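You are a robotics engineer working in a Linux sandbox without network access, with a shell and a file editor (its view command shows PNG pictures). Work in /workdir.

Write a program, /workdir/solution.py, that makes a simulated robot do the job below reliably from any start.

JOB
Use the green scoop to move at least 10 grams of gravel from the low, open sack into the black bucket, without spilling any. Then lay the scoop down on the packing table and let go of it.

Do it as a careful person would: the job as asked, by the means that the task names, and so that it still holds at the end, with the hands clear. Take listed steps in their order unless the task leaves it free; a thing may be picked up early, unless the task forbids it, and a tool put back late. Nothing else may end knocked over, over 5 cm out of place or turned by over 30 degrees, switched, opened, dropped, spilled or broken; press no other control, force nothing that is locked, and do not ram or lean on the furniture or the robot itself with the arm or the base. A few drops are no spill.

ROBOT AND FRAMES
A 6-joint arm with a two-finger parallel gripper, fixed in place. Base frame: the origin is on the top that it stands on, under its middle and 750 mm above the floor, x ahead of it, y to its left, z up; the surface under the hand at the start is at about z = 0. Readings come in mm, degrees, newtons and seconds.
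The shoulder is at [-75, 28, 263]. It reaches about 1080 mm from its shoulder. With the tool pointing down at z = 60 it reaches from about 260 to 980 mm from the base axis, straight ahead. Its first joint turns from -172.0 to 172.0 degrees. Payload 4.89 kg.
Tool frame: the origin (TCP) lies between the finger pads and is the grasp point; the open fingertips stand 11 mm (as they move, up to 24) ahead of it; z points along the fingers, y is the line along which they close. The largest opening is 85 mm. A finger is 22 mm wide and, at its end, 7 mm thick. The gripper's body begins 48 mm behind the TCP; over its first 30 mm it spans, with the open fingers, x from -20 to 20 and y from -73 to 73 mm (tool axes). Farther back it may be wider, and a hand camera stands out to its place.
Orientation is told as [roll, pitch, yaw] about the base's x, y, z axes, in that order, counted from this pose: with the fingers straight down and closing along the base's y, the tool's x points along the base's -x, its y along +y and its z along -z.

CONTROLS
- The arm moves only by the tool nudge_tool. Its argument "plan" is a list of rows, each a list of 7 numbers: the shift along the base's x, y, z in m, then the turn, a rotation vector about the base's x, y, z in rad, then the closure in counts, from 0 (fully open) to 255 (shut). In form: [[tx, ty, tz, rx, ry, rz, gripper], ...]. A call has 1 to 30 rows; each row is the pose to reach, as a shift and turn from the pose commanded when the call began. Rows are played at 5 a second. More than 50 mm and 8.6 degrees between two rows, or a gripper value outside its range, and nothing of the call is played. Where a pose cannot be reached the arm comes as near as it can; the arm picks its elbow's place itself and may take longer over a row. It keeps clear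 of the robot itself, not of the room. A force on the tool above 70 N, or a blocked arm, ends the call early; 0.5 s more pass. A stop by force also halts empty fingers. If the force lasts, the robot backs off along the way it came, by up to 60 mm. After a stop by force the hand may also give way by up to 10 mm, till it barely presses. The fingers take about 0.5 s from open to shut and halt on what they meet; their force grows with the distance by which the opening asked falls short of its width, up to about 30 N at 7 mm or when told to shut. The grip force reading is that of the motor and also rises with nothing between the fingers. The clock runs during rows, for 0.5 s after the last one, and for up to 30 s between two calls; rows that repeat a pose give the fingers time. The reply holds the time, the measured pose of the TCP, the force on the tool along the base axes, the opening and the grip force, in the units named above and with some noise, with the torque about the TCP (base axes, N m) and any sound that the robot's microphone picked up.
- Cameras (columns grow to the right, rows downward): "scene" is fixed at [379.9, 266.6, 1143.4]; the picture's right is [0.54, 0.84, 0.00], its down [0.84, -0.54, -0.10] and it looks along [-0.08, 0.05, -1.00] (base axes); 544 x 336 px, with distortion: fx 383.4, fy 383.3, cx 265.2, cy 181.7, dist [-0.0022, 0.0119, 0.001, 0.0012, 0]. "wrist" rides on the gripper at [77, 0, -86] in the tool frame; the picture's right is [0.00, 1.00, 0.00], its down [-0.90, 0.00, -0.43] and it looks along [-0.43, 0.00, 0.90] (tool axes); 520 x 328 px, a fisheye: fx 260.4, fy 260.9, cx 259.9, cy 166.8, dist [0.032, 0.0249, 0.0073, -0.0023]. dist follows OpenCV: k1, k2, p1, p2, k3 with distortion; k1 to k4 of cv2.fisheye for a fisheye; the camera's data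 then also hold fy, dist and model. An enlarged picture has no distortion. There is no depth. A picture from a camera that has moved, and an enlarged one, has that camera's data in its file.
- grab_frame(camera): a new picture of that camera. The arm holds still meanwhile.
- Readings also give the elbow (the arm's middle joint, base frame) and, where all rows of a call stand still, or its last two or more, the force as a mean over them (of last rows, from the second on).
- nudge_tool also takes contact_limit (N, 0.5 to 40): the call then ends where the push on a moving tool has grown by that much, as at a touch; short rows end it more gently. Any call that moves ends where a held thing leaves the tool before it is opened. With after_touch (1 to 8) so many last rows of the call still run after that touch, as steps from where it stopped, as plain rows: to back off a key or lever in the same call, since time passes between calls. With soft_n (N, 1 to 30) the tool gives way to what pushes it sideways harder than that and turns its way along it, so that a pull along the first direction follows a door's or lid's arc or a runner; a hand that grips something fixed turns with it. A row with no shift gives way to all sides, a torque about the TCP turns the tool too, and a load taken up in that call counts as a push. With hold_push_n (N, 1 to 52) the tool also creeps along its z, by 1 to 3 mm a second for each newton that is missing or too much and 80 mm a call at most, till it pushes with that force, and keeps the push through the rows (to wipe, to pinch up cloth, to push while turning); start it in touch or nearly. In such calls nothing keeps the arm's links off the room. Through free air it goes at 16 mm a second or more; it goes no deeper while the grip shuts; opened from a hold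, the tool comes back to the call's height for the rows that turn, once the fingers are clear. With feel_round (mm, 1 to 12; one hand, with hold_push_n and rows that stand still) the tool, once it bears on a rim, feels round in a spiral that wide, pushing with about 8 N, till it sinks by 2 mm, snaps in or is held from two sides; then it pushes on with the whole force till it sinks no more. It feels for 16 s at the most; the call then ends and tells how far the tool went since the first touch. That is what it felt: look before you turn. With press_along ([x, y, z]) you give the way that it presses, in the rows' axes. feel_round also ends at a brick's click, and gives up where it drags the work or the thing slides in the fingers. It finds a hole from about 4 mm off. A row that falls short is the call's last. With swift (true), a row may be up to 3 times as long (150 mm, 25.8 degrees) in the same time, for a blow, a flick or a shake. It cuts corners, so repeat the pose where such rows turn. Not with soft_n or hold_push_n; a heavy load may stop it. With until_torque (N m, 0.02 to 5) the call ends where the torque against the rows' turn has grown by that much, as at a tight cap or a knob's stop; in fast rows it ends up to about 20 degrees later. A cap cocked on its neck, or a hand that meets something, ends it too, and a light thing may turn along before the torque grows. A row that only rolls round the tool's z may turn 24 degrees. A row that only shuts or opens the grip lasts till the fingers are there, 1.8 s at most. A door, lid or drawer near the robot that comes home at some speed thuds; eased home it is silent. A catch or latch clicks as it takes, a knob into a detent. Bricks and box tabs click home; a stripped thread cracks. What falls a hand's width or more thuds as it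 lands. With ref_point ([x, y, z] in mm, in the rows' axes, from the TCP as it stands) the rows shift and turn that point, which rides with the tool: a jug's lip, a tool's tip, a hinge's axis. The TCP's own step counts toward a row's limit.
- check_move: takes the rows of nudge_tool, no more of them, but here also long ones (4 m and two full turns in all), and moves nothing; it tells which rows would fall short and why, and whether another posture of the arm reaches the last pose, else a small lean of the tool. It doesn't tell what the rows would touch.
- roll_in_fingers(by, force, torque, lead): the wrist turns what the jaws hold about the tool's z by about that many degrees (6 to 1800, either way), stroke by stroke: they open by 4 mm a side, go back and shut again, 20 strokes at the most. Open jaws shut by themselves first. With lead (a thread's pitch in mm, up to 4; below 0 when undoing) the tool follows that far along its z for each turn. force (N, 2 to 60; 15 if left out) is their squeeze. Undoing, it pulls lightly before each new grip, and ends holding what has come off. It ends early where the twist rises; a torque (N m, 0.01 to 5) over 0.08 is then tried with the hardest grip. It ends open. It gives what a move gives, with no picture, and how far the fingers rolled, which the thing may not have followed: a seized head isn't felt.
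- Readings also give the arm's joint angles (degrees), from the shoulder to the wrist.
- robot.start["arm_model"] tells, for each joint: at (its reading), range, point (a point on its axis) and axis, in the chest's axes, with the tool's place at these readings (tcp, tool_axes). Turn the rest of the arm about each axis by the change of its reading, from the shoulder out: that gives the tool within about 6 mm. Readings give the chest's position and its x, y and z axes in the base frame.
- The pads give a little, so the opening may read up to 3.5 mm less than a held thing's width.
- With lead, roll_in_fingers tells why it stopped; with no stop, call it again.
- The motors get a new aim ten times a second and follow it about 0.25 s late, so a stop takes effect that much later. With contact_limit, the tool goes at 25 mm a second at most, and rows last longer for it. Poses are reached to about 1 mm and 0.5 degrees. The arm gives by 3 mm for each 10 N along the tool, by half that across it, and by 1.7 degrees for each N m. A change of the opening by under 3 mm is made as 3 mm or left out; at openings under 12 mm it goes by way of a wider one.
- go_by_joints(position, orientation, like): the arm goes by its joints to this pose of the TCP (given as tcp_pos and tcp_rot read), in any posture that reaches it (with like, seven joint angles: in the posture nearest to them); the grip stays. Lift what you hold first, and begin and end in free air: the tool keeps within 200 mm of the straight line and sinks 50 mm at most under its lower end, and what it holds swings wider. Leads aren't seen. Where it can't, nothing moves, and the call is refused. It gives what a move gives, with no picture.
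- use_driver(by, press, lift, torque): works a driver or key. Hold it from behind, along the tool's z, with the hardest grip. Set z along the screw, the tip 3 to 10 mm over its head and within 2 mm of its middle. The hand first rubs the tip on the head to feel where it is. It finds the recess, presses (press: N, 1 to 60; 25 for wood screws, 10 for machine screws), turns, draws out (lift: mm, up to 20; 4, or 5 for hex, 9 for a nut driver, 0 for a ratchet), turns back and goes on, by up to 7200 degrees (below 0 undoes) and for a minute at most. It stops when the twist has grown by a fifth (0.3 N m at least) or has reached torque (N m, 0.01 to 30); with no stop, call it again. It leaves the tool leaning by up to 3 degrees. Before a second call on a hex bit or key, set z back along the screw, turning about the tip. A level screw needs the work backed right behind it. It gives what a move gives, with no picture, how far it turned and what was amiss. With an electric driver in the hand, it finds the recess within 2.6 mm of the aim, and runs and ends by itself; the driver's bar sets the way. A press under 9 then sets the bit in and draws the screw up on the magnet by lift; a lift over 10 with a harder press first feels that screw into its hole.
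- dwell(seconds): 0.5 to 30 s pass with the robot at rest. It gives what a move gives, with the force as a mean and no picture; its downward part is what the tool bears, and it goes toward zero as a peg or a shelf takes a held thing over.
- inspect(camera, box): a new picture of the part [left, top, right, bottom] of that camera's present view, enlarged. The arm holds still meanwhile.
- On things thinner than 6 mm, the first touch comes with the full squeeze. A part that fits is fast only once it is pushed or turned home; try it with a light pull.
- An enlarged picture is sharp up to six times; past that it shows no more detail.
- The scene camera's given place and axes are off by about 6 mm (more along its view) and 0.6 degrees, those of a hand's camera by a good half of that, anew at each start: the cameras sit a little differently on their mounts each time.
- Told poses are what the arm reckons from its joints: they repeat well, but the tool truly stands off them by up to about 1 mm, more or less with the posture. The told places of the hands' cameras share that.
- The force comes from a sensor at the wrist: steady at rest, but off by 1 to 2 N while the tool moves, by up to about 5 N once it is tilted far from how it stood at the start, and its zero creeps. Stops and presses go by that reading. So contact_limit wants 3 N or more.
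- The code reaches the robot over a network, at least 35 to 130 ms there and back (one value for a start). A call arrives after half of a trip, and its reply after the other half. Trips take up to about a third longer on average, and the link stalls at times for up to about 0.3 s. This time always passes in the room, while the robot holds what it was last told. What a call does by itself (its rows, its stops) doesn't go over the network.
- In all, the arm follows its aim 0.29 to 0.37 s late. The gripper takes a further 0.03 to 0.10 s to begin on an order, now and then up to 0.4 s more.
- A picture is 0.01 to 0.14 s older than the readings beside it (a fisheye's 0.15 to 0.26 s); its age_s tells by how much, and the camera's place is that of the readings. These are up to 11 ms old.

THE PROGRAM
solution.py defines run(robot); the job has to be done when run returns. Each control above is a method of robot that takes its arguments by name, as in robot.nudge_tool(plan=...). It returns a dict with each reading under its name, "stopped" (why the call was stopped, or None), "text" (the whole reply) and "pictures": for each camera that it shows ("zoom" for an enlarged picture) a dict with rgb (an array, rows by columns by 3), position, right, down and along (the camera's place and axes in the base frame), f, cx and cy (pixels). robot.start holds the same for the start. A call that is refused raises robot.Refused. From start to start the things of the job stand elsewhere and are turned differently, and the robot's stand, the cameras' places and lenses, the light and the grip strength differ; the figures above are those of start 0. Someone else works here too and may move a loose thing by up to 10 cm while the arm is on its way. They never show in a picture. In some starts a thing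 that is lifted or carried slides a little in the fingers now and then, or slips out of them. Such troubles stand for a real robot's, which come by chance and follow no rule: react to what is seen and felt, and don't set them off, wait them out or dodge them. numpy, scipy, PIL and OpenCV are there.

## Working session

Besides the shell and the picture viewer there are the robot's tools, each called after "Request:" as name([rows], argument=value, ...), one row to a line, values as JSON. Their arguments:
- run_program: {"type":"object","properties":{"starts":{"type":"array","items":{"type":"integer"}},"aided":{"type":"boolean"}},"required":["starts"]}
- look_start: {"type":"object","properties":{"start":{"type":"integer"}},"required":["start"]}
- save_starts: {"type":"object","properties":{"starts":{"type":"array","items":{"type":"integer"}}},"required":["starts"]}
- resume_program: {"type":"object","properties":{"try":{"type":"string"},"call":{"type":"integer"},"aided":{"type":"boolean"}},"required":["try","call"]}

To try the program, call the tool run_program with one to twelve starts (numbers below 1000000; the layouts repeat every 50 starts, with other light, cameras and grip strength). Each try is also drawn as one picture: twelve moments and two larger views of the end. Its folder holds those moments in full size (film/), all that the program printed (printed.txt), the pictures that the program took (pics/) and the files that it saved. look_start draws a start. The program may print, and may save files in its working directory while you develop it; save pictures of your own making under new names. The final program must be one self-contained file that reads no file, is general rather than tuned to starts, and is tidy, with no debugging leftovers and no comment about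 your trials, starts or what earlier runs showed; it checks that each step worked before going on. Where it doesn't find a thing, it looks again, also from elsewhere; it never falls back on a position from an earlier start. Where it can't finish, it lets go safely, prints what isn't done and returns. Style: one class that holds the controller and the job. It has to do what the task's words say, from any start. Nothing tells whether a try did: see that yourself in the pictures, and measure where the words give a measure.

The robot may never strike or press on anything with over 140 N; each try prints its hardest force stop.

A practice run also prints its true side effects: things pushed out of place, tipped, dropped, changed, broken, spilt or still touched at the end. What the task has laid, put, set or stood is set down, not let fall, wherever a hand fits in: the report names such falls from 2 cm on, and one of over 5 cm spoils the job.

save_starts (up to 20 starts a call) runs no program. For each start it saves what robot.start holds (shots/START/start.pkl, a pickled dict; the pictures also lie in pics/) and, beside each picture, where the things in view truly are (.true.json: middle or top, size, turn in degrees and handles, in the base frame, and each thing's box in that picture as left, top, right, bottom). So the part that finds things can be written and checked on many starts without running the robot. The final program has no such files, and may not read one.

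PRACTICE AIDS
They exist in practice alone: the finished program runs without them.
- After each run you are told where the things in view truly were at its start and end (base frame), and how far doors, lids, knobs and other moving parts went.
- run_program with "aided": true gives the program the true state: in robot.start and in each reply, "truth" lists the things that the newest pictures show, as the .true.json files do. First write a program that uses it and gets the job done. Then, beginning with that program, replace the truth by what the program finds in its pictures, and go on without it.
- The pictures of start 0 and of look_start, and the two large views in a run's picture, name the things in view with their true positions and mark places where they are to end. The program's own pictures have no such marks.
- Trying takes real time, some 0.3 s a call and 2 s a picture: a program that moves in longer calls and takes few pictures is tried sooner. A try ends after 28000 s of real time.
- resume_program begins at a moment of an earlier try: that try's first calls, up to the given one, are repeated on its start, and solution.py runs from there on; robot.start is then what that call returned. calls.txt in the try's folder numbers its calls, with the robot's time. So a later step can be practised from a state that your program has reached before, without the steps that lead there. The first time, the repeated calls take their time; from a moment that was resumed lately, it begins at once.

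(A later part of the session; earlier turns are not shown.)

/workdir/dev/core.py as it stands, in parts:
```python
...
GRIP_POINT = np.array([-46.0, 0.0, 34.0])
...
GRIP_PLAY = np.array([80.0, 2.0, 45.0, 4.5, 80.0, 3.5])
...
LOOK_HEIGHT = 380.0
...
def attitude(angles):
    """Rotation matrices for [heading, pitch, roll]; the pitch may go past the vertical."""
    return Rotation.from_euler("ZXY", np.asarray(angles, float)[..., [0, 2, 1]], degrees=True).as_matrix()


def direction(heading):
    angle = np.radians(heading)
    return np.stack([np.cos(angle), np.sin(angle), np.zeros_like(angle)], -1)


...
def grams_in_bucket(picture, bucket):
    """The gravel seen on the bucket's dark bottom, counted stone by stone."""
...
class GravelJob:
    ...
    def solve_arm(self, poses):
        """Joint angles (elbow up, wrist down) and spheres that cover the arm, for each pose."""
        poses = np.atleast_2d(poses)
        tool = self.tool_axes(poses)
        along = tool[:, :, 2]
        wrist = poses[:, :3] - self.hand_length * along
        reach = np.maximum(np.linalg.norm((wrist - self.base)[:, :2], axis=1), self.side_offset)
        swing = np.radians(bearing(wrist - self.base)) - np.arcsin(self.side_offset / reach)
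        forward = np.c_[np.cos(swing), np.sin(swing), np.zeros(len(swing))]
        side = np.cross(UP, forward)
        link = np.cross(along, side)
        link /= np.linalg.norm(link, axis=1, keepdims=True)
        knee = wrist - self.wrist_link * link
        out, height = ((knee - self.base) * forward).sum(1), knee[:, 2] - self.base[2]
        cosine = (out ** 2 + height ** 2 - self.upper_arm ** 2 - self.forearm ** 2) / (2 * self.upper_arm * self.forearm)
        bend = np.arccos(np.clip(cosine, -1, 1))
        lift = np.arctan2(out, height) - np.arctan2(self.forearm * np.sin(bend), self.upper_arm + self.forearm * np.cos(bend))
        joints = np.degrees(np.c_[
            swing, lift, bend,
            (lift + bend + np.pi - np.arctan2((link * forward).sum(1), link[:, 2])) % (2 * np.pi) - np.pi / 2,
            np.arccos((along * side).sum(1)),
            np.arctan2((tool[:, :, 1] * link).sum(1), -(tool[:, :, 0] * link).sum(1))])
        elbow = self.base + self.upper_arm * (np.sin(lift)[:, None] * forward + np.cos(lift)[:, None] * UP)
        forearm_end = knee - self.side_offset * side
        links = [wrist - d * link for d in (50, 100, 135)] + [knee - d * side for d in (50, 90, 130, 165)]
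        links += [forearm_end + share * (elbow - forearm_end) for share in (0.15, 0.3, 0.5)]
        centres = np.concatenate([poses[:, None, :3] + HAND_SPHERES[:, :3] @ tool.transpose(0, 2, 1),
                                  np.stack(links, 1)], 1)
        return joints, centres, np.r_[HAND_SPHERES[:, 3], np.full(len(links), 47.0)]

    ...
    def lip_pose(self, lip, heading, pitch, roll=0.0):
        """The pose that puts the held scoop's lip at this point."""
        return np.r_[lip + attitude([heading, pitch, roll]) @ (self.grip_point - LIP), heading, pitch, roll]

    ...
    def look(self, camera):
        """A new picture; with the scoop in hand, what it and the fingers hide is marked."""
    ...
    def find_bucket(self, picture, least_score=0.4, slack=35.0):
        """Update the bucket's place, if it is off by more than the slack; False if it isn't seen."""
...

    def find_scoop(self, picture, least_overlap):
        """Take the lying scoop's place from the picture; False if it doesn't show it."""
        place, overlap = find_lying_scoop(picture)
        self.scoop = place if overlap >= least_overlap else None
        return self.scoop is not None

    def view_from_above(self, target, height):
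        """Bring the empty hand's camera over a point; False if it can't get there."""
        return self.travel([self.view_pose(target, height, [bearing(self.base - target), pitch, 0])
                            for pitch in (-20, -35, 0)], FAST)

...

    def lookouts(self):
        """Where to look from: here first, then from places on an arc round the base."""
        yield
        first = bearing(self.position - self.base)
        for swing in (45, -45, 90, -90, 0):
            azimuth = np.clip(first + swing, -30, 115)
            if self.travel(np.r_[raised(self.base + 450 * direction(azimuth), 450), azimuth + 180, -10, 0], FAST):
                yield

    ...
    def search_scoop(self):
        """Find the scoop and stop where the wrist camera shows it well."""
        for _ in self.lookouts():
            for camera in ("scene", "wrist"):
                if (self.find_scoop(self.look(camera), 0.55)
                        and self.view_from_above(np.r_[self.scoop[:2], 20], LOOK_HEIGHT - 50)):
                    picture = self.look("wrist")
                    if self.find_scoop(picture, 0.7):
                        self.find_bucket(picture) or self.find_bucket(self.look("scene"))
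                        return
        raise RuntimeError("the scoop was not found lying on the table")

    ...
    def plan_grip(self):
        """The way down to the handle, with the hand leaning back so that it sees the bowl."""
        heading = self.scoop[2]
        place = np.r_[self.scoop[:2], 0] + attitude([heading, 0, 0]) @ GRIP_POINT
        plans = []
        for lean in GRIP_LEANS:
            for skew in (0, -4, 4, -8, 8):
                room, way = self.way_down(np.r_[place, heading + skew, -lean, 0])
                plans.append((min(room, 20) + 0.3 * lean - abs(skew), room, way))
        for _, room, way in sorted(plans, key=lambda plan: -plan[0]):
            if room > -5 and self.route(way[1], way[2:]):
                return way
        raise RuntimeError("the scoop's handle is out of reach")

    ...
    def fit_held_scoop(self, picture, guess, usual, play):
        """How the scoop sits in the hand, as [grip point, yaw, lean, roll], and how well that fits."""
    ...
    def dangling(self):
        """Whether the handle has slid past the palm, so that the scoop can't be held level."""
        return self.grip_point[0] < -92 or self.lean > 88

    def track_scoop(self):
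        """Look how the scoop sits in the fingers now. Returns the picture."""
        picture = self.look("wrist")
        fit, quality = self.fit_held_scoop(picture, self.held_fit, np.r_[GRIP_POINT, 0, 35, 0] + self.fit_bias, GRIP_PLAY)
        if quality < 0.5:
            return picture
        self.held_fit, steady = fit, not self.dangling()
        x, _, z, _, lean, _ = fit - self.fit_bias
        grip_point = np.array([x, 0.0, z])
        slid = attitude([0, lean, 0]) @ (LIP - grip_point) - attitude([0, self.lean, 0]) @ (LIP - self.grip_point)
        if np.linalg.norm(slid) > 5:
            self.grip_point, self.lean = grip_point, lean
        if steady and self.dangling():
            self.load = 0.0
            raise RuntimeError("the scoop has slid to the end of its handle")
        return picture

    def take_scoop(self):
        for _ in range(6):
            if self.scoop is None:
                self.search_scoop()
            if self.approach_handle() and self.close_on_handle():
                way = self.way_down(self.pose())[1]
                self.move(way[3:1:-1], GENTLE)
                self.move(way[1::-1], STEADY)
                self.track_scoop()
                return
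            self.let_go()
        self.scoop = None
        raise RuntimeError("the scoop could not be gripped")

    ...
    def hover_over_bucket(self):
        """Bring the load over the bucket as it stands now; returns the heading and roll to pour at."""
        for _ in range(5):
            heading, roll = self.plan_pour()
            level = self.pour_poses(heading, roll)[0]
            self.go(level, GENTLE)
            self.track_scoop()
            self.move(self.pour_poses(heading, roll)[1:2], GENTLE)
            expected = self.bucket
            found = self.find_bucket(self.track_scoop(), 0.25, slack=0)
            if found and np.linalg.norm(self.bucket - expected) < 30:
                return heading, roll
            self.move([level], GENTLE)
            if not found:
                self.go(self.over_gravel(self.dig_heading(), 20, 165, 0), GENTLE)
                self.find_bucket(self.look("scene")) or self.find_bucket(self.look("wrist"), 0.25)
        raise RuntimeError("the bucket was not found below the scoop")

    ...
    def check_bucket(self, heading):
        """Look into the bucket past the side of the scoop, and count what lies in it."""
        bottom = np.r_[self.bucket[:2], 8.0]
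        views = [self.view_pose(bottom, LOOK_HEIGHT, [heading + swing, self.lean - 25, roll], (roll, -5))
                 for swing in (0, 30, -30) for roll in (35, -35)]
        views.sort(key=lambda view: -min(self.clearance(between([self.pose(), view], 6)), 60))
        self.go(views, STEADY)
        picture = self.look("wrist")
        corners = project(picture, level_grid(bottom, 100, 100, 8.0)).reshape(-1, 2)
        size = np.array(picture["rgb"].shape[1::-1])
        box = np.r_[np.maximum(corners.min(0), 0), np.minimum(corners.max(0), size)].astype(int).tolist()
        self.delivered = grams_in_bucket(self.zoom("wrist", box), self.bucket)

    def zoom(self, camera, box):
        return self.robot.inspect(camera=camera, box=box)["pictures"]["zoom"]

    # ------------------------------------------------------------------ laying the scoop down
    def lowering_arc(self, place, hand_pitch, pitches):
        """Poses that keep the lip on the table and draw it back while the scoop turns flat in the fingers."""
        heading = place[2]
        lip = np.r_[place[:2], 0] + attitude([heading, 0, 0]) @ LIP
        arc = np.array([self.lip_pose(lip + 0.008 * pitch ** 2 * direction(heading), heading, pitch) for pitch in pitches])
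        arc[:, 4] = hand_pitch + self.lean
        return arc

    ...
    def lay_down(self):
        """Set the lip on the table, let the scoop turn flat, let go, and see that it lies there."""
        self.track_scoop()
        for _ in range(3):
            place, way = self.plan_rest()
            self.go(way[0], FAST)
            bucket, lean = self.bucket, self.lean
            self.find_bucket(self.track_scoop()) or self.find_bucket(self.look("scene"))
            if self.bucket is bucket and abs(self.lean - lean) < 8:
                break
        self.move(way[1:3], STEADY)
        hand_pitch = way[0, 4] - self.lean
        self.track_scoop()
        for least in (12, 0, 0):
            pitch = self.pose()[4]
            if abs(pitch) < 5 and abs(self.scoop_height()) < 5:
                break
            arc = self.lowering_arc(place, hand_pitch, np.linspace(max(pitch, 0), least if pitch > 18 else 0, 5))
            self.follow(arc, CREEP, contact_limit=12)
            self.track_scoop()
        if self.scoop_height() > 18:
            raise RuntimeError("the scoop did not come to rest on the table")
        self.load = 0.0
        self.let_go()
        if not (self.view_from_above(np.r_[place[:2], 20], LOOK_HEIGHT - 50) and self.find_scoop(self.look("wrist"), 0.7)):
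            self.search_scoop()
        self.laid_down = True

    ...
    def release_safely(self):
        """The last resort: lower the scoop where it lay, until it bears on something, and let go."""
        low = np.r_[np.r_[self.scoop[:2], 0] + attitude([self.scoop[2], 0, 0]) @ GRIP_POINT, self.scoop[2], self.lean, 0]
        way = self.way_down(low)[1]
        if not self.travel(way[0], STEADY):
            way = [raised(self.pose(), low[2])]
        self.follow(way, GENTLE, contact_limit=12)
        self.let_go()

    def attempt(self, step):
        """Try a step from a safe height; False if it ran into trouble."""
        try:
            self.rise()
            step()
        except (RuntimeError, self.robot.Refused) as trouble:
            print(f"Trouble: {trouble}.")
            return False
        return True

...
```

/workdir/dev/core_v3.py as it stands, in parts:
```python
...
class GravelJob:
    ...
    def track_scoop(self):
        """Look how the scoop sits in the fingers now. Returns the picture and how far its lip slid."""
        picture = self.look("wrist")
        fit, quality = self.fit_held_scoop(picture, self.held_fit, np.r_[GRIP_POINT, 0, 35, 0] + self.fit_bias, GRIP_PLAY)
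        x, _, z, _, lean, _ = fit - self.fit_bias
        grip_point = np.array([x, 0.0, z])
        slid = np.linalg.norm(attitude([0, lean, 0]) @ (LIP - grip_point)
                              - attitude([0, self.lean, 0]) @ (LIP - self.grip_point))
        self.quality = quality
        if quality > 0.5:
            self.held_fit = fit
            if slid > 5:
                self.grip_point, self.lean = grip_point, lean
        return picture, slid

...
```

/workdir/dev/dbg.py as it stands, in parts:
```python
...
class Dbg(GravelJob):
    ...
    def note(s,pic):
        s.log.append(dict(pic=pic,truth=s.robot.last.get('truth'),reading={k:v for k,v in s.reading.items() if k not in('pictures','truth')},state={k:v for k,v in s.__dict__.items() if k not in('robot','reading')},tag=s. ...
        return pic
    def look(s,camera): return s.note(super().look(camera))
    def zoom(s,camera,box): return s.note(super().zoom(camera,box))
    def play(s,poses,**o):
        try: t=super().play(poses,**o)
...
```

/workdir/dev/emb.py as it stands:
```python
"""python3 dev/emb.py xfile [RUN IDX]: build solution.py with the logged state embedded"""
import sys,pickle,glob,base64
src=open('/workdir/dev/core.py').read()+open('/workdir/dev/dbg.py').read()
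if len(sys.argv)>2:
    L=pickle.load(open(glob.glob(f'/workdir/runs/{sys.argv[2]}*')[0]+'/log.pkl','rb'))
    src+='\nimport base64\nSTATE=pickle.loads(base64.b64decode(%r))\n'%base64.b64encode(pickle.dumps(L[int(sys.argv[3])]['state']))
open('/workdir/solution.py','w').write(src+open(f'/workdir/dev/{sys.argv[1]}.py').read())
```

```bash
cd /workdir; cp dev/core.py dev/core_v4.py; python3 - <<'E'
s=open('dev/core.py').read()
def rep(a,b,n=1):
    global s
    assert s.count(a)==n,(a,s.count(a))
    s=s.replace(a,b)
rep('''        cosine = (out ** 2 + height ** 2 - self.upper_arm ** 2 - self.forearm ** 2) / (2 * self.upper_arm * self.forearm)
        bend = np.arccos(np.clip(cosine, -1, 1))
        lift = np.arctan2(out, height) - np.arctan2(self.forearm * np.sin(bend), self.upper_arm + self.forearm * np.cos(bend))
''','''        upper, fore = self.upper_arm, self.forearm
        bend = np.arccos(np.clip((out ** 2 + height ** 2 - upper ** 2 - fore ** 2) / (2 * upper * fore), -1, 1))
        lift = np.arctan2(out, height) - np.arctan2(fore * np.sin(bend), upper + fore * np.cos(bend))
''')
rep("elbow = self.base + self.upper_arm * (np.sin","elbow = self.base + upper * (np.sin")
rep('''        fit, quality = self.fit_held_scoop(picture, self.held_fit, np.r_[GRIP_POINT, 0, 35, 0] + self.fit_bias, GRIP_PLAY)
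''','''        usual = np.r_[GRIP_POINT, 0, 35, 0] + self.fit_bias
        fit, quality = self.fit_held_scoop(picture, self.held_fit, usual, GRIP_PLAY)
''')
rep('''        self.held_fit, steady = fit, not self.dangling()
''','''        self.held_fit = fit
        was_dangling = self.dangling()
''')
rep("if steady and self.dangling():","if self.dangling() and not was_dangling:")
rep('''        arc = np.array([self.lip_pose(lip + 0.008 * pitch ** 2 * direction(heading), heading, pitch) for pitch in pitches])
''','''        arc = np.array([self.lip_pose(lip + 0.008 * pitch ** 2 * direction(heading), heading, pitch)
                        for pitch in pitches])
''')
rep('''        if not (self.view_from_above(np.r_[place[:2], 20], LOOK_HEIGHT - 50) and self.find_scoop(self.look("wrist"), 0.7)):
            self.search_scoop()
''','''        if not self.inspect_scoop(place):
            self.search_scoop()
''')
rep('''                if (self.find_scoop(self.look(camera), 0.55)
                        and self.view_from_above(np.r_[self.scoop[:2], 20], LOOK_HEIGHT - 50)):
                    picture = self.look("wrist")
                    if self.find_scoop(picture, 0.7):
                        self.find_bucket(picture) or self.find_bucket(self.look("scene"))
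                        return
''','''                if self.find_scoop(self.look(camera), 0.55) and self.inspect_scoop(self.scoop):
                    return
''')
rep('''    def lookouts(self):
''','''    def inspect_scoop(self, guess):
        """Measure the lying scoop from straight above; False if it is not there."""
        if not self.view_from_above(np.r_[guess[:2], 20], LOOK_HEIGHT - 50):
            return False
        picture = self.look("wrist")
        self.watch_bucket(picture)
        return self.find_scoop(picture, 0.7)

    def lookouts(self):
''')
rep('''    def find_scoop(self, picture, least_overlap):
''','''    def watch_bucket(self, picture):
        """Notice if the bucket has been moved: in this picture, or else in the scene camera's."""
        if not self.find_bucket(picture):
            self.find_bucket(self.look("scene"))

    def find_scoop(self, picture, least_overlap):
''')
rep('''            self.find_bucket(self.track_scoop()) or self.find_bucket(self.look("scene"))
''','''            self.watch_bucket(self.track_scoop())
''')
rep('''                self.find_bucket(self.look("scene")) or self.find_bucket(self.look("wrist"), 0.25)
''','''                if not self.find_bucket(self.look("scene")):
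                    self.find_bucket(self.look("wrist"), 0.25)
''')
rep('''        self.delivered = grams_in_bucket(self.zoom("wrist", box), self.bucket)

    def zoom(self, camera, box):
        return self.robot.inspect(camera=camera, box=box)["pictures"]["zoom"]
''','''        self.delivered = grams_in_bucket(self.robot.inspect(camera="wrist", box=box)["pictures"]["zoom"], self.bucket)
''')
rep('''        low = np.r_[np.r_[self.scoop[:2], 0] + attitude([self.scoop[2], 0, 0]) @ GRIP_POINT, self.scoop[2], self.lean, 0]
''','''        heading = self.scoop[2]
        low = np.r_[np.r_[self.scoop[:2], 0] + attitude([heading, 0, 0]) @ GRIP_POINT, heading, self.lean, 0]
''')
rep("except (RuntimeError, self.robot.Refused) as trouble","except (RuntimeError, ValueError, self.robot.Refused) as trouble")
rep('''        for _ in range(6):
            if self.attempt(self.work):''','''        for _ in range(8):
            if self.attempt(self.work):''')
open('dev/core.py','w').write(s)
d=open('dev/dbg.py').read()
d=d.replace("    def zoom(s,camera,box): return s.note(super().zoom(camera,box))\n","")
open('dev/dbg.py','w').write(d)
E
awk 'length>120{print FILENAME": "FNR": "length}' dev/core.py; python3 dev/emb.py full; python3 -c "import solution"
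```

```text
(no output)
```

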